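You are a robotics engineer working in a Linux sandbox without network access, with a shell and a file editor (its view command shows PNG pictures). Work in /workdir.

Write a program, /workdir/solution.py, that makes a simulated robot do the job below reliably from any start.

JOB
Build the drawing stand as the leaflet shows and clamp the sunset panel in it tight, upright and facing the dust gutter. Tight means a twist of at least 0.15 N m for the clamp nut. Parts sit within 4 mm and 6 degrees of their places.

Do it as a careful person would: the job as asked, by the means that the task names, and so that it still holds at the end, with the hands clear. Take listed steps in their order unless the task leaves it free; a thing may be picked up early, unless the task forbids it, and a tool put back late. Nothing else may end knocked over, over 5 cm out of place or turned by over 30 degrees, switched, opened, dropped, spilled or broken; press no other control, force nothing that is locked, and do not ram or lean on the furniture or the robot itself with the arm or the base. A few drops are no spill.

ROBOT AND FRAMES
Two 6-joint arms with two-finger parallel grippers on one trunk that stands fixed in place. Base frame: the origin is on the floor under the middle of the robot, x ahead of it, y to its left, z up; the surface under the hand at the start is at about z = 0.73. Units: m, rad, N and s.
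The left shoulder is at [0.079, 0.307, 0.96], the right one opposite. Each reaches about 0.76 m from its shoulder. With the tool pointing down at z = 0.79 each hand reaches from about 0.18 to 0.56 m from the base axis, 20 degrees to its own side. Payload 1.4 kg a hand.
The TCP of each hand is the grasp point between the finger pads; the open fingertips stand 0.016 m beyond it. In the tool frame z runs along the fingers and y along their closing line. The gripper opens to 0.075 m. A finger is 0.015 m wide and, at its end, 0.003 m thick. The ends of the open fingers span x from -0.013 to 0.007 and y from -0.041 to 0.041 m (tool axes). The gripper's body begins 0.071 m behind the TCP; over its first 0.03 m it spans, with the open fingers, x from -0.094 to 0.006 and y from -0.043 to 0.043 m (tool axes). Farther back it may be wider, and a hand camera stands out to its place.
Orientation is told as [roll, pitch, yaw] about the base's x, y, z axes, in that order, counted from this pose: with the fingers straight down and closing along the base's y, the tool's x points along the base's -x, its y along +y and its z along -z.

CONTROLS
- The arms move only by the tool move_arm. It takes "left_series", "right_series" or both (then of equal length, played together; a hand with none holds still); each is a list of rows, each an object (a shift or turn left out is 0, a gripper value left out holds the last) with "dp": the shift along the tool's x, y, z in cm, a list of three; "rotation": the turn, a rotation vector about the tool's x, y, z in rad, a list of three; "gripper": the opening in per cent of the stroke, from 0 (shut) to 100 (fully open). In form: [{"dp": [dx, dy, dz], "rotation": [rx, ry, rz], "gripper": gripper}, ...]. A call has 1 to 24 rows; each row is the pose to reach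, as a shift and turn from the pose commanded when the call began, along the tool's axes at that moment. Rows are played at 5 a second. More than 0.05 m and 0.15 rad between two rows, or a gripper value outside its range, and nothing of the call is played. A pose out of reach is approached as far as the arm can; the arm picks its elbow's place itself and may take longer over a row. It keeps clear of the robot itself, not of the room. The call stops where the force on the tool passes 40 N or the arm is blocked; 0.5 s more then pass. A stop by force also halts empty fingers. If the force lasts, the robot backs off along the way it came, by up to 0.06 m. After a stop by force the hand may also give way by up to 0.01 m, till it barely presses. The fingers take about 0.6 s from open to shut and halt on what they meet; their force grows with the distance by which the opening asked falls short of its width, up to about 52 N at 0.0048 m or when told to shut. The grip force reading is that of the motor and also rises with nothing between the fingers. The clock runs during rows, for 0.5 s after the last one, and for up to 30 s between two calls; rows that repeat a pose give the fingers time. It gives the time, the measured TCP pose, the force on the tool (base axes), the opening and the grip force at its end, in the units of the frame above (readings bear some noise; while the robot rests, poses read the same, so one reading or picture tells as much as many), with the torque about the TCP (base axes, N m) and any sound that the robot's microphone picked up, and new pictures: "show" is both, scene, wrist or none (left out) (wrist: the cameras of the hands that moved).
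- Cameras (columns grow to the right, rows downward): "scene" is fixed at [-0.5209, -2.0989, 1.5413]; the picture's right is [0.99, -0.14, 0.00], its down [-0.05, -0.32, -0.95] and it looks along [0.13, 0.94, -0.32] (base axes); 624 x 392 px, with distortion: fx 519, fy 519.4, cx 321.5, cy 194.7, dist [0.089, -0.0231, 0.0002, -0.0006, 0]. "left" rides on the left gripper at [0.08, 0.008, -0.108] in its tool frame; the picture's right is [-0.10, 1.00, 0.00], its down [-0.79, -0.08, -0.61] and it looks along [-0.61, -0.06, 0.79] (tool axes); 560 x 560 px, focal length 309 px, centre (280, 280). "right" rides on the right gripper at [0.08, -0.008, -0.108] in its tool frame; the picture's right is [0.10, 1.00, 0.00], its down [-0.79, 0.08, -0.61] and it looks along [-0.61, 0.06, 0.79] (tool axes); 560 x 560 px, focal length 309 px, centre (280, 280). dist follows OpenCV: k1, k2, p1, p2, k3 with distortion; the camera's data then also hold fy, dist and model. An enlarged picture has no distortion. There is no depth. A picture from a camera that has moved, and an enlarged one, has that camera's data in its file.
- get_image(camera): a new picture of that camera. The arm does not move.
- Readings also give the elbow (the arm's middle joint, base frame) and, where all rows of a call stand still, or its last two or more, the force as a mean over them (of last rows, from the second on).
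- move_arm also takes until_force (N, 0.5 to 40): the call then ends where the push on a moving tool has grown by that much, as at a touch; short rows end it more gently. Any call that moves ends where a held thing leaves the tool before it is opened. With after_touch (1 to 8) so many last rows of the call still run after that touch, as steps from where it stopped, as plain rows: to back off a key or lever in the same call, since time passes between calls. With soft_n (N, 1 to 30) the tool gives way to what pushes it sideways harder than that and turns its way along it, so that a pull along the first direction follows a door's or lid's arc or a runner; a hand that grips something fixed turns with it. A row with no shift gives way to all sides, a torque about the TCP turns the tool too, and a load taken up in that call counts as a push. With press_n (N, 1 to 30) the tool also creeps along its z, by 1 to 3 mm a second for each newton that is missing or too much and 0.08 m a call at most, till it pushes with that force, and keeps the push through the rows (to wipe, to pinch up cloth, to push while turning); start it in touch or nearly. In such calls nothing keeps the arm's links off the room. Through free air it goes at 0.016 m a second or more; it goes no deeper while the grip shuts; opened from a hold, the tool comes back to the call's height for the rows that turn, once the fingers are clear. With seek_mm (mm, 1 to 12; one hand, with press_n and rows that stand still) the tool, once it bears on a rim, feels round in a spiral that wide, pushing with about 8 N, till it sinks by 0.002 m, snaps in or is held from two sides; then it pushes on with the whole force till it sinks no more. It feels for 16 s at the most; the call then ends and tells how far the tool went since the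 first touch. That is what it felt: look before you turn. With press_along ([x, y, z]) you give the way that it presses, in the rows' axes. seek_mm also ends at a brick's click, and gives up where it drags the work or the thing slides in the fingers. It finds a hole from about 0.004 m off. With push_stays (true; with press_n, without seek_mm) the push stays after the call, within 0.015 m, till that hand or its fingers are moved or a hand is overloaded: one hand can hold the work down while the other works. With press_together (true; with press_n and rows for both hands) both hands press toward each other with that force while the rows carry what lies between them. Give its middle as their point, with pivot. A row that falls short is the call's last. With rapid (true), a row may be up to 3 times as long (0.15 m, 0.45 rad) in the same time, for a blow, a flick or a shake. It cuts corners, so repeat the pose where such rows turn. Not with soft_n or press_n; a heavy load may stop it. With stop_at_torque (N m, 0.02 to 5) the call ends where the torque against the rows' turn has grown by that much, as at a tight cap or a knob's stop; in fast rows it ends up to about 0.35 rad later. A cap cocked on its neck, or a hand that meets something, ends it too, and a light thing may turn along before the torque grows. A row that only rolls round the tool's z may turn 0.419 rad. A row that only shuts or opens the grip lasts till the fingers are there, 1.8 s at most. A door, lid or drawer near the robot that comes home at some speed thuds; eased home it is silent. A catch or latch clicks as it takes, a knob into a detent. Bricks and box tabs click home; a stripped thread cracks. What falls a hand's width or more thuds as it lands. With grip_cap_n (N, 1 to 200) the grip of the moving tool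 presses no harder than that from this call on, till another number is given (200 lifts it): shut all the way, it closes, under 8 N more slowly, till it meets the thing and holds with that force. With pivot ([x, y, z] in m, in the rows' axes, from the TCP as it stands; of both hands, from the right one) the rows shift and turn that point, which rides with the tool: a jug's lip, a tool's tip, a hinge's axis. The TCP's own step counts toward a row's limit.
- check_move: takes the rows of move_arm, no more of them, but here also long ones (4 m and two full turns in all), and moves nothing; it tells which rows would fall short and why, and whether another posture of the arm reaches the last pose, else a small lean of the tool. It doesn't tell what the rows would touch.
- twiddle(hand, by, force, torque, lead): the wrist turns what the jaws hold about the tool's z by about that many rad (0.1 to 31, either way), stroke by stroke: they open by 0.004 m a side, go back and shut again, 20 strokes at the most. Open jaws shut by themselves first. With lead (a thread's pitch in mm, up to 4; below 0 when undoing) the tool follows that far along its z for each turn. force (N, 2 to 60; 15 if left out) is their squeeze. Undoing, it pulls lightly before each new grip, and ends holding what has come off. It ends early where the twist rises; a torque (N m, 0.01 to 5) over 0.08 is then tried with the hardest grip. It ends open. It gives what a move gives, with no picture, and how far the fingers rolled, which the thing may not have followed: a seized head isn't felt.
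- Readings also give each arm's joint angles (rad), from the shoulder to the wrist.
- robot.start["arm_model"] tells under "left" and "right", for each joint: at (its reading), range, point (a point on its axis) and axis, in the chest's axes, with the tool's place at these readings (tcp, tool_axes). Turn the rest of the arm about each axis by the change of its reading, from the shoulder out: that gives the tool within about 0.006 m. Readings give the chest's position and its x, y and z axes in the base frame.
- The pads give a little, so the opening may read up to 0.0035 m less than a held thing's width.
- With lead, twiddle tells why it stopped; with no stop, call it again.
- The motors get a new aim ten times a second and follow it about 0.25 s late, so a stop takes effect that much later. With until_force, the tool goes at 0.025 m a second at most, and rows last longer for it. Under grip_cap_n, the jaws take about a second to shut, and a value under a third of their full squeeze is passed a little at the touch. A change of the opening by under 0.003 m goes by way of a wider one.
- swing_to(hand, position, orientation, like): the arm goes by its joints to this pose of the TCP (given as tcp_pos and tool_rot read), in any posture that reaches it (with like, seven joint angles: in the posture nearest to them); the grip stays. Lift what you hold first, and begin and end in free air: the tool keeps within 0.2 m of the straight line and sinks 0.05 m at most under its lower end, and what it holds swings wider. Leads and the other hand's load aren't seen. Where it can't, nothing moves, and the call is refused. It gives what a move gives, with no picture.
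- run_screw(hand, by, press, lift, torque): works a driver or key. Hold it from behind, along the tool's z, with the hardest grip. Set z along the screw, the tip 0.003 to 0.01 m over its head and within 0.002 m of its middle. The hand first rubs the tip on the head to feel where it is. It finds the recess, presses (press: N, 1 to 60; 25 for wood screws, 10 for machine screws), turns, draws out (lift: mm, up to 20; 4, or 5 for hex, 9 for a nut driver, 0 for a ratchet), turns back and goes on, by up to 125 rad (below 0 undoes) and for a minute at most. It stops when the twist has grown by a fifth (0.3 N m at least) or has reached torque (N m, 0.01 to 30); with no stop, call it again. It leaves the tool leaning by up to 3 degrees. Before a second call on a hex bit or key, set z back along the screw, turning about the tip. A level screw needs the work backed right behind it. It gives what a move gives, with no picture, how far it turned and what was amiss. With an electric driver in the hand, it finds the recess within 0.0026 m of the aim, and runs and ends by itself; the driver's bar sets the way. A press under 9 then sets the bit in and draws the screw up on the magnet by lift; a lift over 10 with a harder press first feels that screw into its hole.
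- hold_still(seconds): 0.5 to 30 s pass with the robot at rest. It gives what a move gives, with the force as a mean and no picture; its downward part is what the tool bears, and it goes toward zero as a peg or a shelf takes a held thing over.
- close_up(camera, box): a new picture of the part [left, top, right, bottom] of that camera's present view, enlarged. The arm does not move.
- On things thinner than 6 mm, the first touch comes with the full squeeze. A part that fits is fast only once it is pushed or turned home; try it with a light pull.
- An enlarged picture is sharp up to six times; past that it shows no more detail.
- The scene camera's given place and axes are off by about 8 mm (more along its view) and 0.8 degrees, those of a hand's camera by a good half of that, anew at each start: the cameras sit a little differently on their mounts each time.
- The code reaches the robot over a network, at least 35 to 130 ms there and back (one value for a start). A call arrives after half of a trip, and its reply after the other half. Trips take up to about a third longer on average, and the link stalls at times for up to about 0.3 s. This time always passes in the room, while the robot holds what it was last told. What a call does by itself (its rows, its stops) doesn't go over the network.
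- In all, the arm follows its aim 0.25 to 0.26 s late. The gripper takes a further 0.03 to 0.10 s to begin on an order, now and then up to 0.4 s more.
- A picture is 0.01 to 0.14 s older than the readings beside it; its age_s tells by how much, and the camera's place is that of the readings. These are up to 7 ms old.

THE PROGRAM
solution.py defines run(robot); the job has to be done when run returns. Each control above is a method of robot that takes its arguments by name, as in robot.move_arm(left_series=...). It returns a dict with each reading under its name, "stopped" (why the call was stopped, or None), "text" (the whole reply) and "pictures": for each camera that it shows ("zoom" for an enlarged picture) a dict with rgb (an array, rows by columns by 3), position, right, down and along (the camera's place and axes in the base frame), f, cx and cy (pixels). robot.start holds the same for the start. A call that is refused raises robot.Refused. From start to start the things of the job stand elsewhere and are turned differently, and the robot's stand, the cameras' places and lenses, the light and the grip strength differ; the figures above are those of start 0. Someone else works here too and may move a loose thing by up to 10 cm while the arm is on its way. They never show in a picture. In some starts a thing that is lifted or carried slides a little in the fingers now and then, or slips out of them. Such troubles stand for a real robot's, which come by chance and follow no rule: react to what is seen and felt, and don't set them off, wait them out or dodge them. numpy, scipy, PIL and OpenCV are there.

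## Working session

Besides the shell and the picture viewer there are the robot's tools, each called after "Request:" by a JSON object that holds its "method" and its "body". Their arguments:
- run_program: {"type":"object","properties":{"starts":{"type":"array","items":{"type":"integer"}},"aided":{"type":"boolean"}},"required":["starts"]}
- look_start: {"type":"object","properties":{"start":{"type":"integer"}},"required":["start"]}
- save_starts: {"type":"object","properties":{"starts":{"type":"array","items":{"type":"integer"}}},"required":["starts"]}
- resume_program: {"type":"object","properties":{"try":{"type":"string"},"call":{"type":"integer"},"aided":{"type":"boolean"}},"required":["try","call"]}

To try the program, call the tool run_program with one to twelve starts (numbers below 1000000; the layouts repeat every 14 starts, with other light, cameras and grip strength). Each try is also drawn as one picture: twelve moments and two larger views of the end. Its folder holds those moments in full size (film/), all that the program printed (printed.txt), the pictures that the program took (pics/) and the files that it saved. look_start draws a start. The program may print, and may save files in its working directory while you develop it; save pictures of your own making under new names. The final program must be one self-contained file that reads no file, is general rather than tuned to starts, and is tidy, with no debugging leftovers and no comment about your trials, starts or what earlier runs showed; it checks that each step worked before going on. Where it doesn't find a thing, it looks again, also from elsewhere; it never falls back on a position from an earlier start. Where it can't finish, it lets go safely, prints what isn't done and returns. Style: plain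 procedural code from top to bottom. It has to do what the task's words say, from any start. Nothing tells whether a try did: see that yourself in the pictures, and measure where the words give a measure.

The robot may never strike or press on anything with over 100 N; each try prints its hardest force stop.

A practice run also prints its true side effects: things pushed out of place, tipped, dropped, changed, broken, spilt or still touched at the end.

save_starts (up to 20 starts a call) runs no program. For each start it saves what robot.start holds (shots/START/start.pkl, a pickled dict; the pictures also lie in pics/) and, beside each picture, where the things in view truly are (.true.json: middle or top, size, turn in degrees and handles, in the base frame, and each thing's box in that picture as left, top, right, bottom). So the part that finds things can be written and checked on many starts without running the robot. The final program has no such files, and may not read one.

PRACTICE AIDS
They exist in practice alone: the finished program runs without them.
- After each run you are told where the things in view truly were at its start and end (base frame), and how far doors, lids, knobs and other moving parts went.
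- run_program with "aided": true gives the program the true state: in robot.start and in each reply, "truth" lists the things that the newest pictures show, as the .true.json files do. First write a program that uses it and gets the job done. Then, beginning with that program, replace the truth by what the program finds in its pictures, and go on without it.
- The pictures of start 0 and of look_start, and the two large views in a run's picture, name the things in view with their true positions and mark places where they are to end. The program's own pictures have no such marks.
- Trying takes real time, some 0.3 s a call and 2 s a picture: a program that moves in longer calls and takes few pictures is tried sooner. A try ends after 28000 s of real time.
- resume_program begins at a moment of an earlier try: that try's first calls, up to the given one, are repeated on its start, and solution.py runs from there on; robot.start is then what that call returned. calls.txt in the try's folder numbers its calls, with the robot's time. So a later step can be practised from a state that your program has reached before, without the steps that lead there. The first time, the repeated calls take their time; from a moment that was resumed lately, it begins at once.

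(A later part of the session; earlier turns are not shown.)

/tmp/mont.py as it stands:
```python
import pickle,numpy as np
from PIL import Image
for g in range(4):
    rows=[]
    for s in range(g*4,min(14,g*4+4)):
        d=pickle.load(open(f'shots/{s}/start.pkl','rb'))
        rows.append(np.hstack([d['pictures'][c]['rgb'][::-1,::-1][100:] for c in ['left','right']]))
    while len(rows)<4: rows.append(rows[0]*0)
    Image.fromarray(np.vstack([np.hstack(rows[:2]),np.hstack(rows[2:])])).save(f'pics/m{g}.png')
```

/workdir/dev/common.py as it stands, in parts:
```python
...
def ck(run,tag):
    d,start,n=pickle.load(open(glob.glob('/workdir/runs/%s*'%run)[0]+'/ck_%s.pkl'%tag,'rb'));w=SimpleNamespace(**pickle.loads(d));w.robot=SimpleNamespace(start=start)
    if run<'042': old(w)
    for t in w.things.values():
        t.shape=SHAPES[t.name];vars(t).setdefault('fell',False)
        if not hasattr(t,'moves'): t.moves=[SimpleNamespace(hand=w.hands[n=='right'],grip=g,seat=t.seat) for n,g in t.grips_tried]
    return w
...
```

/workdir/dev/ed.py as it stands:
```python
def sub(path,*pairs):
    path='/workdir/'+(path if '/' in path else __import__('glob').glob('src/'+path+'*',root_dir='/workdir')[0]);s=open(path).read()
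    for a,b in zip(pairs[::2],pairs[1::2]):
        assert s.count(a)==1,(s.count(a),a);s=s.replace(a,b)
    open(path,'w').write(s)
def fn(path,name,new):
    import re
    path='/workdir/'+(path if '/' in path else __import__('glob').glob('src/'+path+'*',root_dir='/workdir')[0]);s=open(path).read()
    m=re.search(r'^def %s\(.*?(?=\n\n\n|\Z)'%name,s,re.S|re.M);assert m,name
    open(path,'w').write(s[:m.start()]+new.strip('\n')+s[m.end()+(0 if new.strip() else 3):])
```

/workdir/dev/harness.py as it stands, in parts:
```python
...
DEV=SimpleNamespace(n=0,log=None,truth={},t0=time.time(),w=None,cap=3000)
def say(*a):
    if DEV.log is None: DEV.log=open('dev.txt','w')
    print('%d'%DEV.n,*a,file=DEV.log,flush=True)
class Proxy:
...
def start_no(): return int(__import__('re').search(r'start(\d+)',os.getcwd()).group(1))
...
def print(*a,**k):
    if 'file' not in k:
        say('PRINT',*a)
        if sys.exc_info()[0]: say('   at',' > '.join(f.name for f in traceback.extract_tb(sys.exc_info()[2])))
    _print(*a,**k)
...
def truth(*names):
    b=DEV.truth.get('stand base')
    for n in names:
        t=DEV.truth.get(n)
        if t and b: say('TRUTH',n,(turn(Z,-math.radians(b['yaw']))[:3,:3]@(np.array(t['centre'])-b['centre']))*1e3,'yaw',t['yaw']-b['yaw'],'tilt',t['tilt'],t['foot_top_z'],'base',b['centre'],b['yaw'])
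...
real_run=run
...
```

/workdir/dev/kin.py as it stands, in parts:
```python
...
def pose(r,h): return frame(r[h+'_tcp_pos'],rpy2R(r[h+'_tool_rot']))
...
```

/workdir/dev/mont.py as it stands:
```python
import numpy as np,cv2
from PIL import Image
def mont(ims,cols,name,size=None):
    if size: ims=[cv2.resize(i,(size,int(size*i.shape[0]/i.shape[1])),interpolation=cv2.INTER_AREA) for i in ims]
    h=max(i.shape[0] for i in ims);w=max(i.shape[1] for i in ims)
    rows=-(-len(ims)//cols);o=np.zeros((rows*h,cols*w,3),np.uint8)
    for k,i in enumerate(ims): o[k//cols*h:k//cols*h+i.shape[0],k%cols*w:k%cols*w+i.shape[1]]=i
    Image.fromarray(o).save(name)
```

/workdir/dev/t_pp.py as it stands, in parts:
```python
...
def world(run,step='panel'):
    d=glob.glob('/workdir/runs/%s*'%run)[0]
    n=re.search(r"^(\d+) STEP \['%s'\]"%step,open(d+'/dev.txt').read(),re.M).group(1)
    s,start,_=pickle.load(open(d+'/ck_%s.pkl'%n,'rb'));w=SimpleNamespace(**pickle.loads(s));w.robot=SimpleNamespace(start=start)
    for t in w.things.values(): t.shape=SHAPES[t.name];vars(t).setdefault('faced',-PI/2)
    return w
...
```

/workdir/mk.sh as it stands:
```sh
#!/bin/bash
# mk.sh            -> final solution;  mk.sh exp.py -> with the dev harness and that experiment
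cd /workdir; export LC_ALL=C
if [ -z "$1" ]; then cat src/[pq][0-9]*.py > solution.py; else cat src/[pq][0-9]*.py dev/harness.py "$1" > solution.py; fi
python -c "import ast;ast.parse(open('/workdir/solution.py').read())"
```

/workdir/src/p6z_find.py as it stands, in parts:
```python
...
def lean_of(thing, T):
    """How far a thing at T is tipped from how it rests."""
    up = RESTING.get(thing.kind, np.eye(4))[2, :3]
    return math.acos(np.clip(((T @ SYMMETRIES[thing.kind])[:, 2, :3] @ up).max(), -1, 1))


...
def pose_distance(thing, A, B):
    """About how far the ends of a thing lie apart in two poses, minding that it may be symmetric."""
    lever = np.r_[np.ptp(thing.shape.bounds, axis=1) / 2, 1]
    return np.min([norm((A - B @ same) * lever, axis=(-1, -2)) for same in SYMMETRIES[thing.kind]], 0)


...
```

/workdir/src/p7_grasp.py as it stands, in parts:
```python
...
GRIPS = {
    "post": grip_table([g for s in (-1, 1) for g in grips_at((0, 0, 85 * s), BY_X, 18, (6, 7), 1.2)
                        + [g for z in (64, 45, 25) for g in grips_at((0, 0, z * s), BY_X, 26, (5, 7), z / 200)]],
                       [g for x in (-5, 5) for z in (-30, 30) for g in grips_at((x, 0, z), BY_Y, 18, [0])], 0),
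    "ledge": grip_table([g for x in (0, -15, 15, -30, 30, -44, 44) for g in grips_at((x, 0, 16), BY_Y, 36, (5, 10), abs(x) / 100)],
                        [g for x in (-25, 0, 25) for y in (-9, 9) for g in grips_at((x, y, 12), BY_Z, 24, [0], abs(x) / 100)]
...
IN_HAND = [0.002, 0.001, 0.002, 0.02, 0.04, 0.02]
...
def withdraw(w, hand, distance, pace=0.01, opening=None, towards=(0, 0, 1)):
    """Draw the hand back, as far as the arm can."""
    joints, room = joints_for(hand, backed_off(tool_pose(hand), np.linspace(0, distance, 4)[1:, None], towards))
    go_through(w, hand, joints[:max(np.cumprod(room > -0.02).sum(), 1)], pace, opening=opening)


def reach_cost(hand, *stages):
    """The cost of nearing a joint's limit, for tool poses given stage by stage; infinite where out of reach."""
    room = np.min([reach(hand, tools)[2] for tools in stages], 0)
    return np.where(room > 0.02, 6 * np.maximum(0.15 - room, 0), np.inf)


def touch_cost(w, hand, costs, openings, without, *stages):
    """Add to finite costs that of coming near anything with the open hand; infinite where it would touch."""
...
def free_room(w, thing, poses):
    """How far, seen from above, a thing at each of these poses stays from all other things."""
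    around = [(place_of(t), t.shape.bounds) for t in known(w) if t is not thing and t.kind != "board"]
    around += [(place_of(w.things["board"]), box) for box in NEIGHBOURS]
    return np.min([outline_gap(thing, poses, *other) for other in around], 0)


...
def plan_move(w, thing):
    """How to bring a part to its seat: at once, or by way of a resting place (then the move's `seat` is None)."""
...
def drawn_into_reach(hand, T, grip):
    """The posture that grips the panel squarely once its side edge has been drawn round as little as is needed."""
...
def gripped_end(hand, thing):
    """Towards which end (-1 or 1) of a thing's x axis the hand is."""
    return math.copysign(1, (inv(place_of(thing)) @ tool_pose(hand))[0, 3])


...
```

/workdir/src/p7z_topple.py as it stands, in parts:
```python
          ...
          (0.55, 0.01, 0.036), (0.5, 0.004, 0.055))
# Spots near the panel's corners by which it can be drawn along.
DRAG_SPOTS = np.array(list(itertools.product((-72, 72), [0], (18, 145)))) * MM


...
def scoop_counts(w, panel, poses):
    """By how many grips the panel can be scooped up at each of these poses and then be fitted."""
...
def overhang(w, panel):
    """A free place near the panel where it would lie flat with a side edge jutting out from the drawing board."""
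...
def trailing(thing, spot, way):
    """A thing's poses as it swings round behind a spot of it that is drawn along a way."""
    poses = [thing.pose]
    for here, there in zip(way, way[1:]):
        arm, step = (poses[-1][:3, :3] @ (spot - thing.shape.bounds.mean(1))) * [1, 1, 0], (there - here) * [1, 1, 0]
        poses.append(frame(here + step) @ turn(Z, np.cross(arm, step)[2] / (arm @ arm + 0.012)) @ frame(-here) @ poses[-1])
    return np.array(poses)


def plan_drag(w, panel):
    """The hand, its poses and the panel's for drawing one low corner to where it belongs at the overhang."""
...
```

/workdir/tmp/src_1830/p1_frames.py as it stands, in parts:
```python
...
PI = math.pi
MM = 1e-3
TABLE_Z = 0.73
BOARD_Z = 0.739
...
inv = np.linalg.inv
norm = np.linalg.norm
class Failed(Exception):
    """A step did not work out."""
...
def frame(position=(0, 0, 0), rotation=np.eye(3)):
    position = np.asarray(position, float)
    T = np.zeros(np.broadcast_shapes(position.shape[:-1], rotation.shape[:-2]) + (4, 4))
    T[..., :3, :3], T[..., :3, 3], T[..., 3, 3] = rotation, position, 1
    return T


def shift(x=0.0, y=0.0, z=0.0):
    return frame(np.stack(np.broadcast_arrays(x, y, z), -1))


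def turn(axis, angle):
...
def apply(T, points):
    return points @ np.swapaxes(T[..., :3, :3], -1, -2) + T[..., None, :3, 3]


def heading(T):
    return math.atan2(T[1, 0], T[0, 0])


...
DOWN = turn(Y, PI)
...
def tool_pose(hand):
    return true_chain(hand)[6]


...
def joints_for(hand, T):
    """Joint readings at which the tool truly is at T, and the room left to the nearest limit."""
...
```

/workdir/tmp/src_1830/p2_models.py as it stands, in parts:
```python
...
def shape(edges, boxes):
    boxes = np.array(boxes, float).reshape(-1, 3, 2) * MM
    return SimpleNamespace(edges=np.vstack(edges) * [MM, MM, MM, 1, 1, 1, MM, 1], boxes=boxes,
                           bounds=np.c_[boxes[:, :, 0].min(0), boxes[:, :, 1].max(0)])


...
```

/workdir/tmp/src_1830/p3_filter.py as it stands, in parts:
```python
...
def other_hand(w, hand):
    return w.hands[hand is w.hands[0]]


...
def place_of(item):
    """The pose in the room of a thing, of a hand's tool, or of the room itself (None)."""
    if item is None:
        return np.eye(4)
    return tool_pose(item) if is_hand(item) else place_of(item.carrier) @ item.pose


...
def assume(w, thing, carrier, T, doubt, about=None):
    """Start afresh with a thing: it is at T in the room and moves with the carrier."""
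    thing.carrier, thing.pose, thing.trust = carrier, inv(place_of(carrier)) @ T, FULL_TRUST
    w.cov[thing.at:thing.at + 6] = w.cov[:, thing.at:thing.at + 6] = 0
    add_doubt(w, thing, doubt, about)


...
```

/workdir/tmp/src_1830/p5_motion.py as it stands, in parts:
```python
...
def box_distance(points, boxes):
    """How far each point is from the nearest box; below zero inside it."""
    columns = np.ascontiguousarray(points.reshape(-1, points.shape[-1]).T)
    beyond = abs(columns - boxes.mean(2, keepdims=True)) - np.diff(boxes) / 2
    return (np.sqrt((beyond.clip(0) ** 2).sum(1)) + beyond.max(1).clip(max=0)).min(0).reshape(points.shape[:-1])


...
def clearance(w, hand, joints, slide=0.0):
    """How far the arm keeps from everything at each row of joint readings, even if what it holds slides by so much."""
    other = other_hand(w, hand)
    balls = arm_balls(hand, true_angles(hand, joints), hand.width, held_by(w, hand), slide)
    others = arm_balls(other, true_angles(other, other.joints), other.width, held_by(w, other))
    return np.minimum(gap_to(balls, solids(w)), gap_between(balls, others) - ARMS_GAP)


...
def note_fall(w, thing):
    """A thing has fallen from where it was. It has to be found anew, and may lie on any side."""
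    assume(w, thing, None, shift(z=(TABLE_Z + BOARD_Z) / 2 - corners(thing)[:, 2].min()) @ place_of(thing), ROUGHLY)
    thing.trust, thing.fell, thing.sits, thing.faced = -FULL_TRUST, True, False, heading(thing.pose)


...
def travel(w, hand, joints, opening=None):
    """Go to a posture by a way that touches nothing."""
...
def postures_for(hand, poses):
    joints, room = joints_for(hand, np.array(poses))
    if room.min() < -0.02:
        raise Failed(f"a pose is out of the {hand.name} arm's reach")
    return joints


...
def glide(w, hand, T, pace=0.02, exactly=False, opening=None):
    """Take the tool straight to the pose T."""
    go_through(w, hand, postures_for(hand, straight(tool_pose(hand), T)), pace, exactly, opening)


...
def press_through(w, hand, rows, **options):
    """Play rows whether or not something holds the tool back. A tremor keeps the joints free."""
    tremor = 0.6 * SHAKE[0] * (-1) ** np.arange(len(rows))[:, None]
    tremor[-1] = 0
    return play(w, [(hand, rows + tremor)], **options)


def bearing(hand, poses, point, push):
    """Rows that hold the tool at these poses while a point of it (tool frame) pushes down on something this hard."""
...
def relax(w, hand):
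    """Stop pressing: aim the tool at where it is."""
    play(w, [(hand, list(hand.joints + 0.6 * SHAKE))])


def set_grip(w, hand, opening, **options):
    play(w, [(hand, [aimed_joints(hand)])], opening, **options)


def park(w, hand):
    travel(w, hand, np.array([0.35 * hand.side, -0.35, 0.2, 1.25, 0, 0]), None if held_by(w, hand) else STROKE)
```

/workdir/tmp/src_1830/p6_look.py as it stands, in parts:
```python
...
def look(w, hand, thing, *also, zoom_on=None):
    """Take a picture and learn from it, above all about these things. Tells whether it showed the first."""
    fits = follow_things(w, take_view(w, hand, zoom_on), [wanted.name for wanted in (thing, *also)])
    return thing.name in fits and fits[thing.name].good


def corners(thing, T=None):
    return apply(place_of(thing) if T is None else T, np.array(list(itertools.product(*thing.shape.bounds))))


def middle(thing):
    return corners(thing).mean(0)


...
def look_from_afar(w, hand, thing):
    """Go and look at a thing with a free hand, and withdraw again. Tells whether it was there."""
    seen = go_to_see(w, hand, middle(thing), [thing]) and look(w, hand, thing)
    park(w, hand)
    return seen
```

```bash
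cd /workdir; cat > dev/e9.py <<'E'
SIGN={0:1,10:-1,11:1,2:-1}
def show(w,t):
    tt=DEV.truth.get('sunset panel');b=DEV.truth.get('slotted block');say('EST',middle(t)*1e3,'lean %.2f'%lean_of(t,place_of(t)),'x',place_of(t)[:3,0],'z',place_of(t)[:3,2],'trust %.1f'%t.trust,'TRUE',tt and {k:tt[k] for k in('centre','yaw','tilt','foot_top_z')},'block',b and (b['centre'],b['yaw']))
def drop_posture(w,t,s):
    h=t.carrier;r=np.random.default_rng(1);x,y,yaw,lean=r.uniform([.4,-.35,-.5,.5],[.7,.25,.5,1.2],(4000,4)).T
    foot=shift(x,y,BOARD_Z)@turn(Z,yaw-PI/2);flat=foot@turn(X,s*PI/2);B=w.things['board']
    c=apply(inv(B.pose),corners(t,flat));ok=(free_room(w,t,flat)>.005)&(c[...,1].min(1)>-.01)&(abs(c[...,0]).max(1)<.38)
    q,room=joints_for(h,(shift(z=.025)@foot@turn(X,s*lean)@inv(t.pose))[ok]);good=(room>.03)&(clearance(w,h,q)>.008)
    d=norm(corners(t,flat).mean(1)[ok][good][:,:2]-[.5,-.15],axis=1)
    return q[good][d.argmin()],flat[ok][good][d.argmin()]
def experiment(robot):
    global bring_over_seat,add_part,drag_panel
    DEV.cap=1800
    S=SimpleNamespace(drop=True,n=0);_b,_a,_d=bring_over_seat,add_part,drag_panel
    def bring_over_seat(w,t,seat):
        h=t.carrier
        if t.kind=='panel' and S.drop:
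            S.drop=False;q,F=drop_posture(w,t,SIGN[start_no()]);say('DROP',corners(t,F).mean(0)*1e3);travel(w,h,q)
            out=gripped_end(h,t)*place_of(t)[:3,0];note_fall(w,t);set_grip(w,h,.02);withdraw(w,h,.06,towards=out);raise Failed('dropped')
        _b(w,t,seat)
        if t.kind=='panel': show(w,t);raise KeyError('done')
    def add_part(w,t):
        if t.kind=='panel': show(w,t)
        return _a(w,t)
    def drag_panel(w,t):
        S.n+=1
        if S.n>4: raise KeyError('drags')
        say('DRAG');_d(w,t);say('PREDICTED');show(w,t)
    real_run(Proxy(robot))
E
cd dev; cat > t_tmp.py <<'E'
from common import *
from t_pp import world
exec(open('e9.py').read())
for run,s in(('056_start70',1),('055_start66',-1),('055_start67',1),('056_start72',-1)):
    w=world(run);P=w.things['panel'];g=GRIPS['panel'];m=plan_move(w,P);h=m.hand;o=other_hand(w,h);o.joints=np.array([0.35*o.side,-0.35,0.2,1.25,0,0])
    h.joints=drawn_into_reach(h,place_of(P),g.tools[m.grip]);h.width=.005;assume(w,P,h,tool_pose(h)@inv(g.tools[m.grip]),IN_HAND)
    q,F=drop_posture(w,P,s);print(run,corners(P,F).mean(0),F[:3,0]);assume(w,P,None,shift(z=.003)@F,IN_HAND);print(scoop_counts(w,P,[P.pose]))
    d=plan_drag(w,P);print(' drag',d.hand.name,d.cost,corners(P,d.poses[-1]).mean(0),d.poses[-1][:3,0],scoop_counts(w,P,[d.poses[-1]]))
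E
OMP_NUM_THREADS=1 python t_tmp.py; cd ..; ./mk.sh dev/e9.py
```

```text
056_start70 [ 0.52 -0.16  0.74] [-0.23 -0.97  0.  ]
[0.]
 drag right 1.4844591859341425 [ 0.53 -0.37  0.74] [-0.59 -0.81  0.  ] [43.]
055_start66 [ 0.52 -0.15  0.74] [-0.04 -1.    0.  ]
[0.]
 drag right 0.857983358441085 [ 0.47 -0.27  0.74] [-0.63 -0.78  0.  ] [2.]
055_start67 [ 0.47 -0.16  0.74] [-0.06 -1.    0.  ]
[0.]
 drag right 1.375194902334537 [ 0.47 -0.37  0.74] [-0.58 -0.82  0.  ] [41.]
056_start72 [0.49 0.01 0.74] [-0.08 -1.    0.  ]
[0.]
 drag right 1.5447495729754956 [ 0.49 -0.28  0.74] [-0.64 -0.77  0.  ] [1.]
```

Request:
{"method": "run_program", "body": {"starts": [0,10,2], "aided": true}}

```text
start 0: the program ran to its end; ended at 1037 s after 495 calls; force stops 0; side effects: te panel is still touched; picture: runs/060_start0/film.png
truly, at the start (base frame, m): stand base middle [0.411, 0.019, 0.759], turned -160.0 degrees; stand post middle [0.467, -0.275, 0.748], turned -180.0 degrees; stand post middle [0.523, -0.275, 0.748], turned -180.0 degrees; head rail middle [0.579, -0.275, 0.762], turned -90.0 degrees; grooved ledge middle [0.409, 0.205, 0.749], turned -175.0 degrees; dust gutter middle [0.545, 0.235, 0.749], turned -90.0 degrees; sunset panel middle [0.659, -0.225, 0.829], turned -90.0 degrees; panel clamp middle [0.672, 0.112, 0.75], turned 14.0 degrees; clamp nut middle [0.592, -0.465, 0.737], turned 171.0 degrees; press nut middle [0.485, 0.4, 0.737], turned -90.0 degrees; press nut middle [0.485, 0.47, 0.737], turned -90.0 degrees; rammer middle [0.552, 0.435, 0.756], turned -90.0 degrees; rammer middle [0.552, 0.383, 0.756], turned -90.0 degrees; rammer middle [0.552, 0.487, 0.756], turned -90.0 degrees; rammer holder middle [0.575,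 0.435, 0.74], turned -90.0 degrees; rammer middle [0.598, 0.409, 0.756], turned -90.0 degrees
truly, at the end (base frame, m): stand base middle [0.326, -0.102, 0.752], turned -91.0 degrees; stand post middle [0.365, -0.173, 0.835], turned -91.0 degrees; stand post middle [0.367, -0.033, 0.835], turned 89.0 degrees; head rail middle [0.366, -0.104, 0.933], turned -91.0 degrees; grooved ledge middle [0.339, -0.102, 0.772], turned -91.0 degrees; dust gutter middle [0.291, -0.101, 0.765], turned 89.0 degrees; sunset panel middle [0.346, -0.105, 0.872], turned -90.0 degrees; panel clamp middle [0.672, 0.112, 0.75], turned 14.0 degrees; clamp nut middle [0.592, -0.465, 0.737], turned 171.0 degrees; slotted block middle [0.637, -0.222, 0.753], turned -106.0 degrees; drawing board middle [0.682, -0.025, 0.734], turned -90.0 degrees
Trouble: the ledge slipped out of the fingers
Trouble: dropped
                ~~~~~^^^
  File "solution.py", line 2510, in next_move
    add_part(w, loose[0])
    ~~~~~~~~^^^^^^^^^^^^^
  File "solution.py", line 2674, in add_part
    return _a(w,t)
  File "solution.py", line 2417, in add_part
    fit_part(w, thing, move.seat)
    ~~~~~~~~^^^^^^^^^^^^^^^^^^^^^
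  File "solution.py", line 2365, in fit_part
    bring_over_seat(w, thing, seat)
    ~~~~~~~~~~~~~~~^^^^^^^^^^^^^^^^
  File "solution.py", line 2671, in bring_over_seat
    if t.kind=='panel': show(w,t);raise KeyError('done')
                                  ^^^^^^^^^^^^^^^^^^^^^^
KeyError: 'done'

start 10: the program ran to its end; ended at 1148 s after 587 calls; force stops 0; side effects: none; picture: runs/060_start10/film.png
truly, at the start (base frame, m): stand base middle [0.432, 0.056, 0.761], turned 174.0 degrees; stand post middle [0.467, -0.175, 0.748], turned -180.0 degrees; stand post middle [0.523, -0.175, 0.748], turned -180.0 degrees; head rail middle [0.652, -0.335, 0.759], turned -46.0 degrees; grooved ledge middle [0.426, 0.393, 0.75], turned -130.0 degrees; dust gutter middle [0.545, 0.335, 0.749], turned -90.0 degrees; sunset panel middle [0.659, -0.125, 0.829], turned -90.0 degrees; panel clamp middle [0.672, 0.154, 0.75], turned 159.0 degrees; clamp nut middle [0.387, -0.079, 0.737], turned -166.0 degrees; drawing board middle [0.682, 0.075, 0.734], turned -90.0 degrees
truly, at the end (base frame, m): stand base middle [0.33, -0.101, 0.752], turned -91.0 degrees; stand post middle [0.37, -0.172, 0.835], turned -90.0 degrees; stand post middle [0.371, -0.031, 0.835], turned -90.0 degrees; head rail middle [0.37, -0.102, 0.934], turned 90.0 degrees; grooved ledge middle [0.343, -0.101, 0.772], turned -91.0 degrees; dust gutter middle [0.294, -0.1, 0.765], turned 90.0 degrees; sunset panel middle [0.492, 0.143, 0.742], turned -40.0 degrees; panel clamp middle [0.672, 0.154, 0.75], turned 159.0 degrees; clamp nut middle [0.392, -0.269, 0.737], turned 137.0 degrees; press nut middle [0.485, 0.5, 0.737], turned -90.0 degrees; rammer middle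 [0.552, 0.483, 0.756], turned -90.0 degrees; press nut middle [0.485, 0.57, 0.737], turned -90.0 degrees; rammer middle [0.552, 0.535, 0.756], turned -90.0 degrees
Trouble: the gutter is not where it was
Trouble: the gutter did not stay in its seat
Trouble: dropped
es() if t.trust<.3]);return _next(w)
                                                                                                                                                            ~~~~~^^^
  File "solution.py", line 2510, in next_move
    add_part(w, loose[0])
    ~~~~~~~~^^^^^^^^^^^^^
  File "solution.py", line 2674, in add_part
    return _a(w,t)
  File "solution.py", line 2411, in add_part
    drag_panel(w, thing)
    ~~~~~~~~~~^^^^^^^^^^
  File "solution.py", line 2677, in drag_panel
    if S.n>4: raise KeyError('drags')
              ^^^^^^^^^^^^^^^^^^^^^^^
KeyError: 'drags'

start 2: the program ran to its end; ended at 885 s after 439 calls; force stops 0; side effects: none; picture: runs/060_start2/film.png
truly, at the start (base frame, m): stand base middle [0.433, 0.075, 0.761], turned 81.0 degrees; stand post middle [0.419, -0.185, 0.748], turned 180.0 degrees; stand post middle [0.475, -0.185, 0.748], turned 180.0 degrees; head rail middle [0.613, -0.32, 0.761], turned -30.0 degrees; grooved ledge middle [0.604, 0.166, 0.751], turned -70.0 degrees; dust gutter middle [0.547, 0.378, 0.749], turned -25.0 degrees; sunset panel middle [0.611, -0.135, 0.829], turned -90.0 degrees; panel clamp middle [0.38, 0.276, 0.746], turned 112.0 degrees; clamp nut middle [0.339, -0.134, 0.737], turned 119.0 degrees; drawing board middle [0.634, 0.065, 0.734], turned -90.0 degrees; slotted block middle [0.609, -0.135, 0.753], turned -90.0 degrees
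truly, at the end (base frame, m): stand base middle [0.316, -0.099, 0.752], turned -90.0 degrees; stand post middle [0.356, -0.169, 0.835], turned -90.0 degrees; stand post middle [0.355, -0.029, 0.835], turned -90.0 degrees; head rail middle [0.355, -0.099, 0.933], turned 90.0 degrees; grooved ledge middle [0.328, -0.098, 0.772], turned -90.0 degrees; dust gutter middle [0.28, -0.099, 0.765], turned -89.0 degrees; sunset panel middle [0.48, 0.066, 0.742], turned -103.0 degrees; panel clamp middle [0.38, 0.276, 0.746], turned 112.0 degrees; clamp nut middle [0.324, -0.271, 0.737], turned 128.0 degrees; press nut middle [0.435, 0.5, 0.737], turned -90.0 degrees; rammer middle [0.502, 0.483, 0.756], turned -90.0 degrees; press nut middle [0.435, 0.57, 0.737], turned -90.0 degrees; rammer middle [0.502, 0.535, 0.756], turned -90.0 degrees; rammer middle [0.548, 0.509, 0.756], turned -90.0 degrees; rammer middle [0.502, 0.587, 0.756], turned -90.0 degrees; rammer holder middle [0.525, 0.535, 0.74], turned -90.0 degrees
Trouble: dropped
es() if t.trust<.3]);return _next(w)
                                                                                                                                                            ~~~~~^^^
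  File "solution.py", line 2510, in next_move
    add_part(w, loose[0])
    ~~~~~~~~^^^^^^^^^^^^^
  File "solution.py", line 2674, in add_part
    return _a(w,t)
  File "solution.py", line 2411, in add_part
    drag_panel(w, thing)
    ~~~~~~~~~~^^^^^^^^^^
  File "solution.py", line 2677, in drag_panel
    if S.n>4: raise KeyError('drags')
              ^^^^^^^^^^^^^^^^^^^^^^^
KeyError: 'drags'
```

```bash
cd /workdir; for s in 0 10 2; do echo "== $s"; grep "PRINT\|TAKE panel\|EST\|DROP\|DRAG\|PREDICTED" runs/060_start$s/dev.txt | cut -c1-215 | head -30; done; sed -n '/DRAG/,/PREDICTED/p' runs/060_start2/dev.txt | cut -c1-200 | head -40;  sed -n '/DRAG/,/PREDICTED/p' runs/060_start0/dev.txt | cut -c1-200 | head -24
```

```text
== 0
131 PRINT Trouble: the ledge slipped out of the fingers
292 EST [ 657.5 -224.8  828.5] lean 0.03 x [-0. -1. -0.] z [ 0. -0.  1.] trust 0.5 TRUE {'centre': [0.66, -0.225, 0.829], 'yaw': -90.0, 'tilt': 2, 'foot_top_z': [0.747, 0.91]} block ([0.657, -0.225, 0.753], -90.0)
292 TAKE panel right [ 86.6   0.   59.6   0.  959.9   0. ] skew 0.50 cost 2.2 True
303 DROP [ 529.  -139.3  739. ]
306 PRINT Trouble: dropped
333 EST [ 492.9 -289.8  743.7] lean 1.57 x [-0.2 -1.   0. ] z [-1.   0.2  0. ] trust 0.5 TRUE {'centre': [0.495, -0.29, 0.742], 'yaw': -103.0, 'tilt': 90, 'foot_top_z': [0.739, 0.745]} block ([0.636, -0.221, 0.753],
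333 DRAG
341 PREDICTED
341 EST [ 506.1 -370.2  738.2] lean 1.57 x [-0.4 -0.9  0. ] z [-0.9  0.4  0. ] trust -0.5 TRUE {'centre': [0.495, -0.294, 0.742], 'yaw': -103.0, 'tilt': 90, 'foot_top_z': [0.739, 0.745]} block ([0.636, -0.222, 0.753
368 EST [ 492.6 -294.1  743.3] lean 1.56 x [-0.2 -1.   0. ] z [-1.   0.2  0. ] trust 0.5 TRUE {'centre': [0.495, -0.294, 0.742], 'yaw': -103.0, 'tilt': 90, 'foot_top_z': [0.739, 0.745]} block ([0.636, -0.222, 0.753]
368 DRAG
377 PREDICTED
377 EST [ 505.4 -370.6  738.4] lean 1.56 x [-0.4 -0.9  0. ] z [-0.9  0.4  0. ] trust -0.5 TRUE {'centre': [0.495, -0.296, 0.742], 'yaw': -103.0, 'tilt': 90, 'foot_top_z': [0.739, 0.745]} block ([0.636, -0.222, 0.753
404 EST [ 492.4 -295.7  743.3] lean 1.57 x [-0.2 -1.   0. ] z [-1.   0.2  0. ] trust 0.5 TRUE {'centre': [0.495, -0.296, 0.742], 'yaw': -103.0, 'tilt': 90, 'foot_top_z': [0.739, 0.745]} block ([0.636, -0.222, 0.753]
404 DRAG
412 PREDICTED
412 EST [ 505.1 -370.7  738.1] lean 1.57 x [-0.4 -0.9  0. ] z [-0.9  0.4  0. ] trust -0.5 TRUE {'centre': [0.495, -0.301, 0.742], 'yaw': -103.0, 'tilt': 90, 'foot_top_z': [0.739, 0.745]} block ([0.637, -0.222, 0.753
439 EST [ 491.8 -300.3  744.2] lean 1.56 x [-0.2 -1.   0. ] z [-1.   0.2  0. ] trust 0.5 TRUE {'centre': [0.495, -0.301, 0.742], 'yaw': -103.0, 'tilt': 90, 'foot_top_z': [0.739, 0.745]} block ([0.637, -0.222, 0.753]
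439 DRAG
447 PREDICTED
447 EST [ 503.8 -371.2  738.2] lean 1.56 x [-0.4 -0.9  0. ] z [-0.9  0.4  0. ] trust -0.5 TRUE {'centre': [0.489, -0.334, 0.742], 'yaw': -97.0, 'tilt': 90, 'foot_top_z': [0.739, 0.745]} block ([0.637, -0.222, 0.753]
474 EST [ 485.  -334.   744.6] lean 1.56 x [-0.1 -1.   0. ] z [-1.   0.1  0. ] trust 0.5 TRUE {'centre': [0.489, -0.334, 0.742], 'yaw': -97.0, 'tilt': 90, 'foot_top_z': [0.739, 0.745]} block ([0.637, -0.222, 0.753],
474 TAKE panel right [ 85.7   0.   60.7   0.  785.4   0. ] skew 0.38 cost 0.9 True
495 EST [ 344.1 -104.8  874.9] lean 0.02 x [-0. -1.  0.] z [-0.  0.  1.] trust 0.5 TRUE {'centre': [0.346, -0.105, 0.872], 'yaw': -90.0, 'tilt': 1, 'foot_top_z': [0.788, 0.956]} block ([0.637, -0.222, 0.753], -106.0
== 10
223 PRINT Trouble: the gutter is not where it was
300 PRINT Trouble: the gutter did not stay in its seat
405 EST [ 658.2 -126.7  828.4] lean 0.04 x [-0. -1. -0.] z [ 0. -0.  1.] trust 0.5 TRUE {'centre': [0.66, -0.125, 0.829], 'yaw': -90.0, 'tilt': 2, 'foot_top_z': [0.747, 0.91]} block ([0.657, -0.125, 0.753], -90.0)
405 TAKE panel left [  -90.6     0.     72.8     0.  -1309.      0. ] skew 0.30 cost 1.6 True
416 DROP [ 518.  -145.5  739. ]
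419 PRINT Trouble: dropped
445 EST [ 497.8 -119.9  739.2] lean 1.59 x [-0.1 -1.   0. ] z [ 1.  -0.1 -0. ] trust 0.5 TRUE {'centre': [0.496, -0.118, 0.742], 'yaw': -93.0, 'tilt': 90, 'foot_top_z': [0.739, 0.745]} block ([0.644, -0.125, 0.753],
445 DRAG
454 PREDICTED
454 EST [452.9 227.8 739.1] lean 1.59 x [ 0.7 -0.7  0. ] z [ 0.7  0.7 -0. ] trust -0.5 TRUE {'centre': [0.503, -0.044, 0.742], 'yaw': -70.0, 'tilt': 90, 'foot_top_z': [0.739, 0.745]} block ([0.649, -0.123, 0.753], -
481 EST [504.7 -45.4 739. ] lean 1.58 x [ 0.3 -0.9  0. ] z [ 0.9  0.3 -0. ] trust 0.5 TRUE {'centre': [0.503, -0.044, 0.742], 'yaw': -70.0, 'tilt': 90, 'foot_top_z': [0.739, 0.745]} block ([0.649, -0.123, 0.753], -8
481 DRAG
490 PREDICTED
490 EST [455.6 228.1 738.7] lean 1.58 x [ 0.8 -0.6  0. ] z [ 0.6  0.8 -0. ] trust -0.5 TRUE {'centre': [0.506, 0.056, 0.742], 'yaw': -50.0, 'tilt': 90, 'foot_top_z': [0.739, 0.745]} block ([0.656, -0.121, 0.753], -8
516 EST [506.5  54.6 739.9] lean 1.59 x [ 0.6 -0.8 -0. ] z [ 0.8  0.6 -0. ] trust 0.5 TRUE {'centre': [0.506, 0.056, 0.742], 'yaw': -50.0, 'tilt': 90, 'foot_top_z': [0.739, 0.745]} block ([0.656, -0.121, 0.753], -88
516 DRAG
525 PREDICTED
525 EST [460.3 228.9 739.2] lean 1.59 x [ 0.8 -0.6 -0. ] z [ 0.6  0.8 -0. ] trust -0.5 TRUE {'centre': [0.493, 0.138, 0.742], 'yaw': -41.0, 'tilt': 90, 'foot_top_z': [0.739, 0.745]} block ([0.656, -0.121, 0.753], -8
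551 EST [492.5 137.1 741.5] lean 1.59 x [ 0.7 -0.7 -0. ] z [ 0.7  0.7 -0. ] trust 0.5 TRUE {'centre': [0.493, 0.138, 0.742], 'yaw': -41.0, 'tilt': 90, 'foot_top_z': [0.739, 0.745]} block ([0.656, -0.121, 0.753], -88
551 DRAG
560 PREDICTED
560 EST [462.6 229.5 739.2] lean 1.59 x [ 0.8 -0.6 -0. ] z [ 0.6  0.8 -0. ] trust -0.5 TRUE {'centre': [0.492, 0.143, 0.742], 'yaw': -40.0, 'tilt': 90, 'foot_top_z': [0.739, 0.745]} block ([0.656, -0.121, 0.753], -8
587 EST [492.  142.8 740.5] lean 1.58 x [ 0.8 -0.6 -0. ] z [ 0.6  0.8 -0. ] trust 0.5 TRUE {'centre': [0.492, 0.143, 0.742], 'yaw': -40.0, 'tilt': 90, 'foot_top_z': [0.739, 0.745]} block ([0.656, -0.121, 0.753], -88
== 2
253 EST [ 608.5 -135.   828.6] lean 0.03 x [ 0. -1.  0.] z [0. 0. 1.] trust 0.5 TRUE {'centre': [0.611, -0.135, 0.829], 'yaw': -90.0, 'tilt': 2, 'foot_top_z': [0.747, 0.91]} block ([0.609, -0.135, 0.753], -90.0)
253 TAKE panel right [ 85.1   0.   61.1   0.  698.1   0. ] skew 0.25 cost 1.0 True
265 DROP [488.4   8.4 739. ]
268 PRINT Trouble: dropped
295 EST [479.7  -4.  740.3] lean 1.59 x [-0.2 -1.  -0. ] z [ 1.  -0.2 -0. ] trust 0.5 TRUE {'centre': [0.482, -0.004, 0.742], 'yaw': -100.0, 'tilt': 90, 'foot_top_z': [0.739, 0.745]} block ([0.599, -0.135, 0.753], -
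295 DRAG
304 PREDICTED
304 EST [442.9 227.1 739.2] lean 1.59 x [-0.5 -0.9 -0. ] z [ 0.9 -0.5 -0. ] trust -0.5 TRUE {'centre': [0.479, 0.023, 0.742], 'yaw': -102.0, 'tilt': 90, 'foot_top_z': [0.739, 0.745]} block ([0.599, -0.135, 0.753], -
331 EST [477.2  24.8 739.2] lean 1.59 x [-0.2 -1.  -0. ] z [ 1.  -0.2 -0. ] trust 0.5 TRUE {'centre': [0.479, 0.023, 0.742], 'yaw': -102.0, 'tilt': 90, 'foot_top_z': [0.739, 0.745]} block ([0.599, -0.135, 0.753], -9
331 DRAG
340 PREDICTED
340 EST [443.7 227.5 739.2] lean 1.59 x [-0.5 -0.9 -0. ] z [ 0.9 -0.5 -0. ] trust -0.5 TRUE {'centre': [0.479, 0.039, 0.742], 'yaw': -103.0, 'tilt': 90, 'foot_top_z': [0.739, 0.745]} block ([0.599, -0.135, 0.753], -
367 EST [477.3  41.8 738.8] lean 1.59 x [-0.2 -1.   0. ] z [ 1.  -0.2 -0. ] trust 0.5 TRUE {'centre': [0.479, 0.039, 0.742], 'yaw': -103.0, 'tilt': 90, 'foot_top_z': [0.739, 0.745]} block ([0.599, -0.135, 0.753], -9
367 DRAG
376 PREDICTED
376 EST [445.2 227.9 738.8] lean 1.59 x [-0.5 -0.9  0. ] z [ 0.9 -0.5 -0. ] trust -0.5 TRUE {'centre': [0.479, 0.054, 0.742], 'yaw': -103.0, 'tilt': 90, 'foot_top_z': [0.739, 0.745]} block ([0.599, -0.135, 0.753], -
403 EST [478.   56.6 738.3] lean 1.59 x [-0.2 -1.  -0. ] z [ 1.  -0.2 -0. ] trust 0.5 TRUE {'centre': [0.479, 0.054, 0.742], 'yaw': -103.0, 'tilt': 90, 'foot_top_z': [0.739, 0.745]} block ([0.599, -0.135, 0.753], -9
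403 DRAG
412 PREDICTED
412 EST [446.8 228.2 739.3] lean 1.59 x [-0.5 -0.9 -0. ] z [ 0.9 -0.5 -0. ] trust -0.5 TRUE {'centre': [0.48, 0.066, 0.742], 'yaw': -103.0, 'tilt': 90, 'foot_top_z': [0.739, 0.745]} block ([0.599, -0.135, 0.753], -9
439 EST [478.4  67.  738.7] lean 1.59 x [-0.2 -1.  -0. ] z [ 1.  -0.2 -0. ] trust 0.5 TRUE {'centre': [0.48, 0.066, 0.742], 'yaw': -103.0, 'tilt': 90, 'foot_top_z': [0.739, 0.745]} block ([0.599, -0.135, 0.753], -97
295 DRAG
296  mv r3 p[ 280.  -378.7 1068.2] F[-0.3  0.7  0.3] M[-0.01, 0.04, -0.01] w75.0 g0   
297  mv l13 p[427.5  80.4 808.9] F[-3.4  1.4 -0.5] M[0.0, 0.03, 0.01] w75.0 g0   
298  mv l1 p[428.4  79.9 808. ] F[ 1.3 -0.6  0.2] M[0.01, 0.0, 0.03] w3.8 g0   
299 LOOK l f309 panel 85,73/3/145 block 90,75/5/80 board 100,84/1/47
300  mv l6 p[438.3  79.9 768. ] F[ 0.8 -0.6  0.4] M[0.0, 0.02, 0.01] w3.8 g0   
301  mv l24 p[433.3 184.7 754.7] F[ 1.6 -2.  -1.4] M[-0.01, 0.02, 0.06] w3.8 g0   
302  mv l22 p[430.1 318.8 755.5] F[ 1.5 -0.6  0.2] M[-0.01, 0.02, -0.04] w3.8 g0   
303  mv l7 p[431.  317.6 754.9] F[ 0.8  0.5 -0.8] M[0.01, -0.01, 0.04] w3.8 g0   
304  mv l9 p[431.1 318.7 807.1] F[-0.5  0.5 -0.6] M[0.01, -0.02, 0.03] w3.8 g0   
304 PREDICTED
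331 DRAG
332  mv r3 p[ 275.9 -377.9 1068.3] F[ 1.7 -0.1  1.3] M[-0.05, 0.04, -0.01] w75.0 g0   
333  mv l12 p[434.6 115.1 809.8] F[-3.2  1.5 -0.6] M[0.02, 0.01, 0.0] w75.0 g0   
334  mv l1 p[435.2 114.4 809.5] F[-0.6  1.6 -0.1] M[0.02, 0.0, -0.01] w3.5 g0   
335 LOOK l f309 panel 86,74/6/133 block 93,81/15/61 board 98,85/0/55
336  mv l6 p[435.5 108.9 769.5] F[0.5 0.9 0.3] M[-0.02, 0.02, 0.0] w3.5 g0   
337  mv l24 p[430.1 200.2 754.9] F[ 3.  -0.4 -1.3] M[-0.02, 0.03, 0.02] w3.5 g0   
338  mv l22 p[426.9 318.9 756. ] F[-2.1 -0.2  0.2] M[-0.01, 0.0, 0.03] w3.5 g0   
339  mv l7 p[425.2 317.5 756.1] F[-1.5 -0.4 -0.6] M[0.0, -0.03, 0.0] w3.5 g0   
340  mv l9 p[428.3 319.1 807. ] F[ 0.2  0.  -1.5] M[0.03, 0.0, 0.04] w3.5 g0   
340 PREDICTED
367 DRAG
368  mv r2 p[ 277.2 -380.9 1068.5] F[ 1.4 -0.8  1.5] M[-0.03, 0.04, 0.03] w75.0 g0   
369  mv l12 p[432.3 127.6 811.2] F[-1.9  1.3  0.5] M[-0.01, 0.07, -0.01] w75.0 g0   
370  mv l1 p[433.7 126.7 811. ] F[1.1 0.  1.2] M[0.02, 0.02, 0.0] w3.2 g0   
371 LOOK l f309 panel 84,74/6/115 !block 93,81/23/60 board 100,86/3/56
372  mv l6 p[440.9 125.2 767.9] F[-1.   0.6  0.2] M[-0.02, 0.01, -0.02] w3.2 g0   
373  mv l24 p[434.7 210.9 755.1] F[ 0.8 -0.3 -0.7] M[-0.02, 0.03, 0.02] w3.2 g0   
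374  mv l22 p[431.2 318.9 754.9] F[-0.5  0.5 -0.7] M[-0.02, 0.01, -0.03] w3.2 g0   
375  mv l7 p[433.8 318.1 754.7] F[-0.5 -0.4  0. ] M[0.01, -0.02, -0.03] w3.2 g0   
376  mv l9 p[432.5 318.4 806. ] F[ 0.3  0.1 -1.4] M[0.0, -0.05, 0.04] w3.2 g0   
376 PREDICTED
403 DRAG
404  mv r3 p[ 278.2 -380.7 1068.6] F[ 1.6 -0.3  1.5] M[-0.02, 0.02, 0.04] w75.0 g0   
405  mv l11 p[436.  139.  808.4] F[-3.5  1.   0.6] M[0.0, 0.08, 0.0] w74.6 g0   
406  mv l1 p[437.  138.3 808.1] F[ 0.3 -0.3  1.2] M[-0.01, 0.01, -0.01] w3.4 g0   
407 LOOK l f309 panel 88,79/7/140 !block 94,85/27/55 board 98,86/2/55
408  mv l6 p[437.5 138.7 767.8] F[-0.2  0.2  0.7] M[0.02, 0.04, 0.03] w3.4 g0   
409  mv l24 p[432.9 214.9 754.3] F[ 1.3 -0.8 -0.1] M[-0.04, 0.01, 0.06] w3.4 g0   
333 DRAG
334  mv r10 p[ 540.5 -373.9  807.7] F[-3.1 -0.2  1.7] M[0.02, 0.05, 0.02] w75.0 g0   
335  mv r1 p[ 541.  -373.9  806. ] F[ 2.9 -1.  -0.1] M[0.02, 0.01, 0.0] w4.1 g0   
336 LOOK r f309 block 94,85/1/97 panel 96,84/1/77 nut 62,57/2/61
337  mv r6 p[ 542.1 -373.3  767.5] F[-1.8  0.   0.6] M[0.02, 0.01, 0.05] w4.1 g0   
338  mv r24 p[ 539.8 -390.3  758.6] F[ 1.7  5.6 17.5] M[0.03, 0.12, -0.07] w3.2 g0   
339  mv r22 p[ 538.2 -456.   746.7] F[-3.1  2.4  3.2] M[-0.04, -0.01, -0.05] w3.7 g0   
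340  mv r7 p[ 538.1 -454.9  746.9] F[ 4.2 -2.2  4. ] M[-0.04, 0.03, -0.01] w3.9 g0   
341  mv r9 p[ 540.7 -459.8  796.4] F[-1.2  0.5 -0.5] M[0.0, -0.03, -0.03] w4.1 g0   
341 PREDICTED
368 DRAG
369  mv l1 p[ 277.4  380.5 1069.3] F[-0.4  0.2  1. ] M[-0.02, -0.01, -0.01] w75.0 g0   
370  mv r10 p[ 539.7 -377.9  809.5] F[ 5.1 -1.  -0.9] M[0.0, 0.04, -0.02] w75.0 g0   
371  mv r1 p[ 539.7 -377.4  809.1] F[ 2.6 -0.6 -0.1] M[0.0, 0.03, 0.01] w4.1 g0   
372 LOOK r f309 block 93,83/2/94 panel 98,86/1/79 nut 60,57/1/61
373  mv r6 p[ 543.2 -377.7  771.8] F[1.9 0.2 0.1] M[0.01, 0.04, -0.04] w4.1 g0   
374  mv r24 p[ 541.7 -399.2  759.2] F[-4.6  5.  12.9] M[0.01, 0.03, -0.02] w3.6 g0   
375  mv r22 p[ 539.8 -460.8  750.5] F[1.8 0.2 0.4] M[0.03, 0.02, -0.01] w4.1 g0   
376  mv r7 p[ 539.8 -461.5  753.1] F[-2.3  0.8  0. ] M[0.0, -0.03, -0.02] w4.1 g0   
377  mv r7 p[ 542.5 -461.9  801.9] F[ 2.7 -0.4 -1.1] M[-0.04, -0.02, 0.01] w4.1 g0   
377 PREDICTED
404 DRAG
405  mv r10 p[ 542.9 -381.3  808.7] F[-5.9  1.3 -0.3] M[0.0, -0.03, 0.0] w75.0 g0   
406  mv r1 p[ 543.  -381.3  808.4] F[ 0.3 -0.3  0.7] M[0.01, 0.02, 0.01] w3.9 g0   
```

```bash
cd /workdir; cp -r src tmp/src_1955; cd dev; python - <<'E'
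from ed import *
sub('p7z','''# Spots near the panel's corners by which it can be drawn along.
DRAG_SPOTS = np.array(list(itertools.product((-72, 72), [0], (18, 145)))) * MM
''','''# Spots on the panel's edges at which it can be pushed along, their x axes pointing inwards.
PUSH_SPOTS = [shift(z=0.0815) @ turn(Y, k * PI / 2) @ shift(-half, 0, aside)
              for k, half in enumerate((0.09, 0.0815) * 2) for aside in (-0.055, -0.025, 0, 0.025, 0.055)]
''','''as it swings round behind a spot of it that is drawn along a way''','''as it swings round while a spot of it is moved along a way''')
fn('p7z','plan_drag','''
def pushes_towards(w, panel, goal):
    """Straight pushes at the panel's edges, by how near they bring it to the goal: the fingertips' way and the panel's last pose."""
    pushes = []
    for spot, swerve, length in itertools.product(PUSH_SPOTS, (-0.4, 0, 0.4), (0.03, 0.07, 0.12)):
        direction = turn(Z, heading(panel.pose @ spot) + swerve)[:3, 0]
        way = (panel.pose @ spot)[:3, 3] + np.linspace(0, length, 10)[:, None] * direction
        poses = trailing(panel, spot[:3, 3], way)
        left_over = pose_distance(panel, poses[-1], goal) - 2 * min(free_room(w, panel, poses[4:]).min(), 0)
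        tips = np.linspace(way[0] - 0.022 * direction, way[-1] - 0.007 * direction, 40)
        pushes.append(SimpleNamespace(left_over=left_over + 0.01 * w.random.random(), tips=tips, pose=poses[-1]))
    return sorted(pushes, key=lambda push: push.left_over)


def plan_push(w, panel):
    """The hand, its poses and the panel's last one for the best push towards an overhang that a hand can make."""
    board = w.things["board"]
    yaw, tilt = (v.ravel() for v in np.meshgrid(np.arange(12) * PI / 6, (0.1, 0.3, 0.5, 0.7, 0.9, -0.3)))
    for push in pushes_towards(w, panel, overhang(w, panel)):
        outside = box_distance(apply(inv(board.pose), push.tips)[:, :2], board.shape.boxes[:, :2])
        push.tips[:, 2] = np.interp(outside, (0.01, 0.03), (BOARD_Z, TABLE_Z)) + 0.001
        tools = frame(push.tips)[:, None] @ turn(Z, yaw) @ turn(Y, -tilt) @ DOWN @ shift(-0.001 - 0.005 * np.sign(tilt), 0, -0.0155)
        stages = *shift(z=0.003) @ tools[::3], *shift(z=0.05) @ tools[[0, -1]]
        for hand in w.hands:
            costs = touch_cost(w, hand, tilt ** 2 + reach_cost(hand, *stages), 0 * tilt, ["panel", "board"], *stages)
            costs = touch_cost(w, hand, costs, 0 * tilt, ["board"], stages[0], stages[-2])
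            if np.isfinite(costs.min()):
                return hand, tools[:, costs.argmin()], push.pose
    raise Failed("no hand can reach the fallen panel")
''')
fn('p7z','drag_panel','''
def push_panel(w, panel):
    """Bring the panel nearer to an overhang with the fingertips, and see where it has got to."""
    hand, tools, goal = plan_push(w, panel)
    park(w, other_hand(w, hand))
    travel(w, hand, postures_for(hand, shift(z=0.05) @ tools[0]), 0.004)
    look(w, hand, panel)
    glide(w, hand, shift(z=0.006) @ tools[0], 0.008)
    press_through(w, hand, bearing(hand, np.r_[[tools[0]] * 4, tools], [0, 0, 0.016], 1))
    relax(w, hand)
    assume(w, panel, None, goal, [0.015, 0.015, 0.002, 0.03, 0.03, 0.15])
    glide(w, hand, shift(z=0.05) @ tools[-2], 0.008)
    if not look_from_afar(w, hand, panel):
        note_fall(w, panel)
''')
sub('p9','drag_panel','push_panel')
E
sed -i 's/drag_panel/push_panel/g; s/S.n>4/S.n>7/' e9.py
cat > t_push.py <<'E'
from common import *
from t_pp import world
rng=np.random.default_rng(int(sys.argv[1]))
def go(w):
    P=w.things['panel'];out=[];t0=time.time()
    for o in w.hands: o.joints=np.array([0.35*o.side,-0.35,0.2,1.25,0,0])
    for k in range(7):
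        out.append('%s %d'%((middle(P)[:2]*1e3).astype(int),math.degrees(heading(P.pose))))
        n=scoop_counts(w,P,[P.pose])[0]
        if n: out.append('SCOOP %d'%n);break
        try: h,tools,G=plan_push(w,P)
        except Failed as e: out.append(str(e));break
        P.pose=G;out[-1]+=' '+h.name[0]+' room %d'%(free_room(w,P,G[None])[0]*1e3)
    print(*out,'%.0fs'%(time.time()-t0),sep=' | ',flush=True)
if sys.argv[1]=='0':
    for run,tag in(('060_start0','333'),('060_start10','445'),('060_start2','295')): go(ck(run,tag))
else:
  for run in('056_start68','056_start69','056_start71'):
    w=world(run);P=w.things['panel'];bx=w.things['board'].pose[0,3]
    while True:
        T=shift(bx+rng.uniform(.06,.15),rng.uniform(-.25,.1),.742)@turn(Z,rng.normal(-PI/2,.4))@turn(X,rng.choice([-1,1])*PI/2)@shift(z=-.0815)
        if free_room(w,P,T[None])[0]>0: break
    P.pose=T;go(w)
E
export OMP_NUM_THREADS=1; timeout 200 python t_push.py 1 > ../tmp/a.txt 2>&1 & timeout 200 python t_push.py 0; wait; cat ../tmp/a.txt
```

```text
[ 492 -289] -102 r room 22 | [ 491 -399] -117 | SCOOP 40 | 10s
[ 497 -119] -93 r room 14 | [505   0] -93 l room 26 | [488 108] -108 l room 66 | [500 218] -123 l room 92 | [478 236] -125 l room 104 | [459 246] -132 l room 101 | [467 275] -131 l room 88 | 66s
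[479  -4] -100 l room 36 | [515 105] -110 l room 3 | [435 162] -131 l room -1 | [448 187] -134 l room 5 | [472 202] -131 l room 0 | [450 187] -135 l room 0 | [472 208] -135 l room 0 | 35s
[540  82] -82 l room 34 | [526 -16] -102 l room 8 | [ 519 -110] -125 l room 0 | [ 504 -227] -119 r room 3 | [ 462 -270] -129 | SCOOP 14 | 24s
[ 535 -101] -102 l room 8 | [ 495 -209] -112 r room 23 | [ 567 -302] -120 | SCOOP 43 | 16s
[473 -91] -89 r room 13 | [487  22] -99 l room 30 | [489 117] -122 l room 23 | [423 190] -143 l room 14 | [403 257] -141 l room 13 | [421 268] -134 | SCOOP 14 | 31s
```

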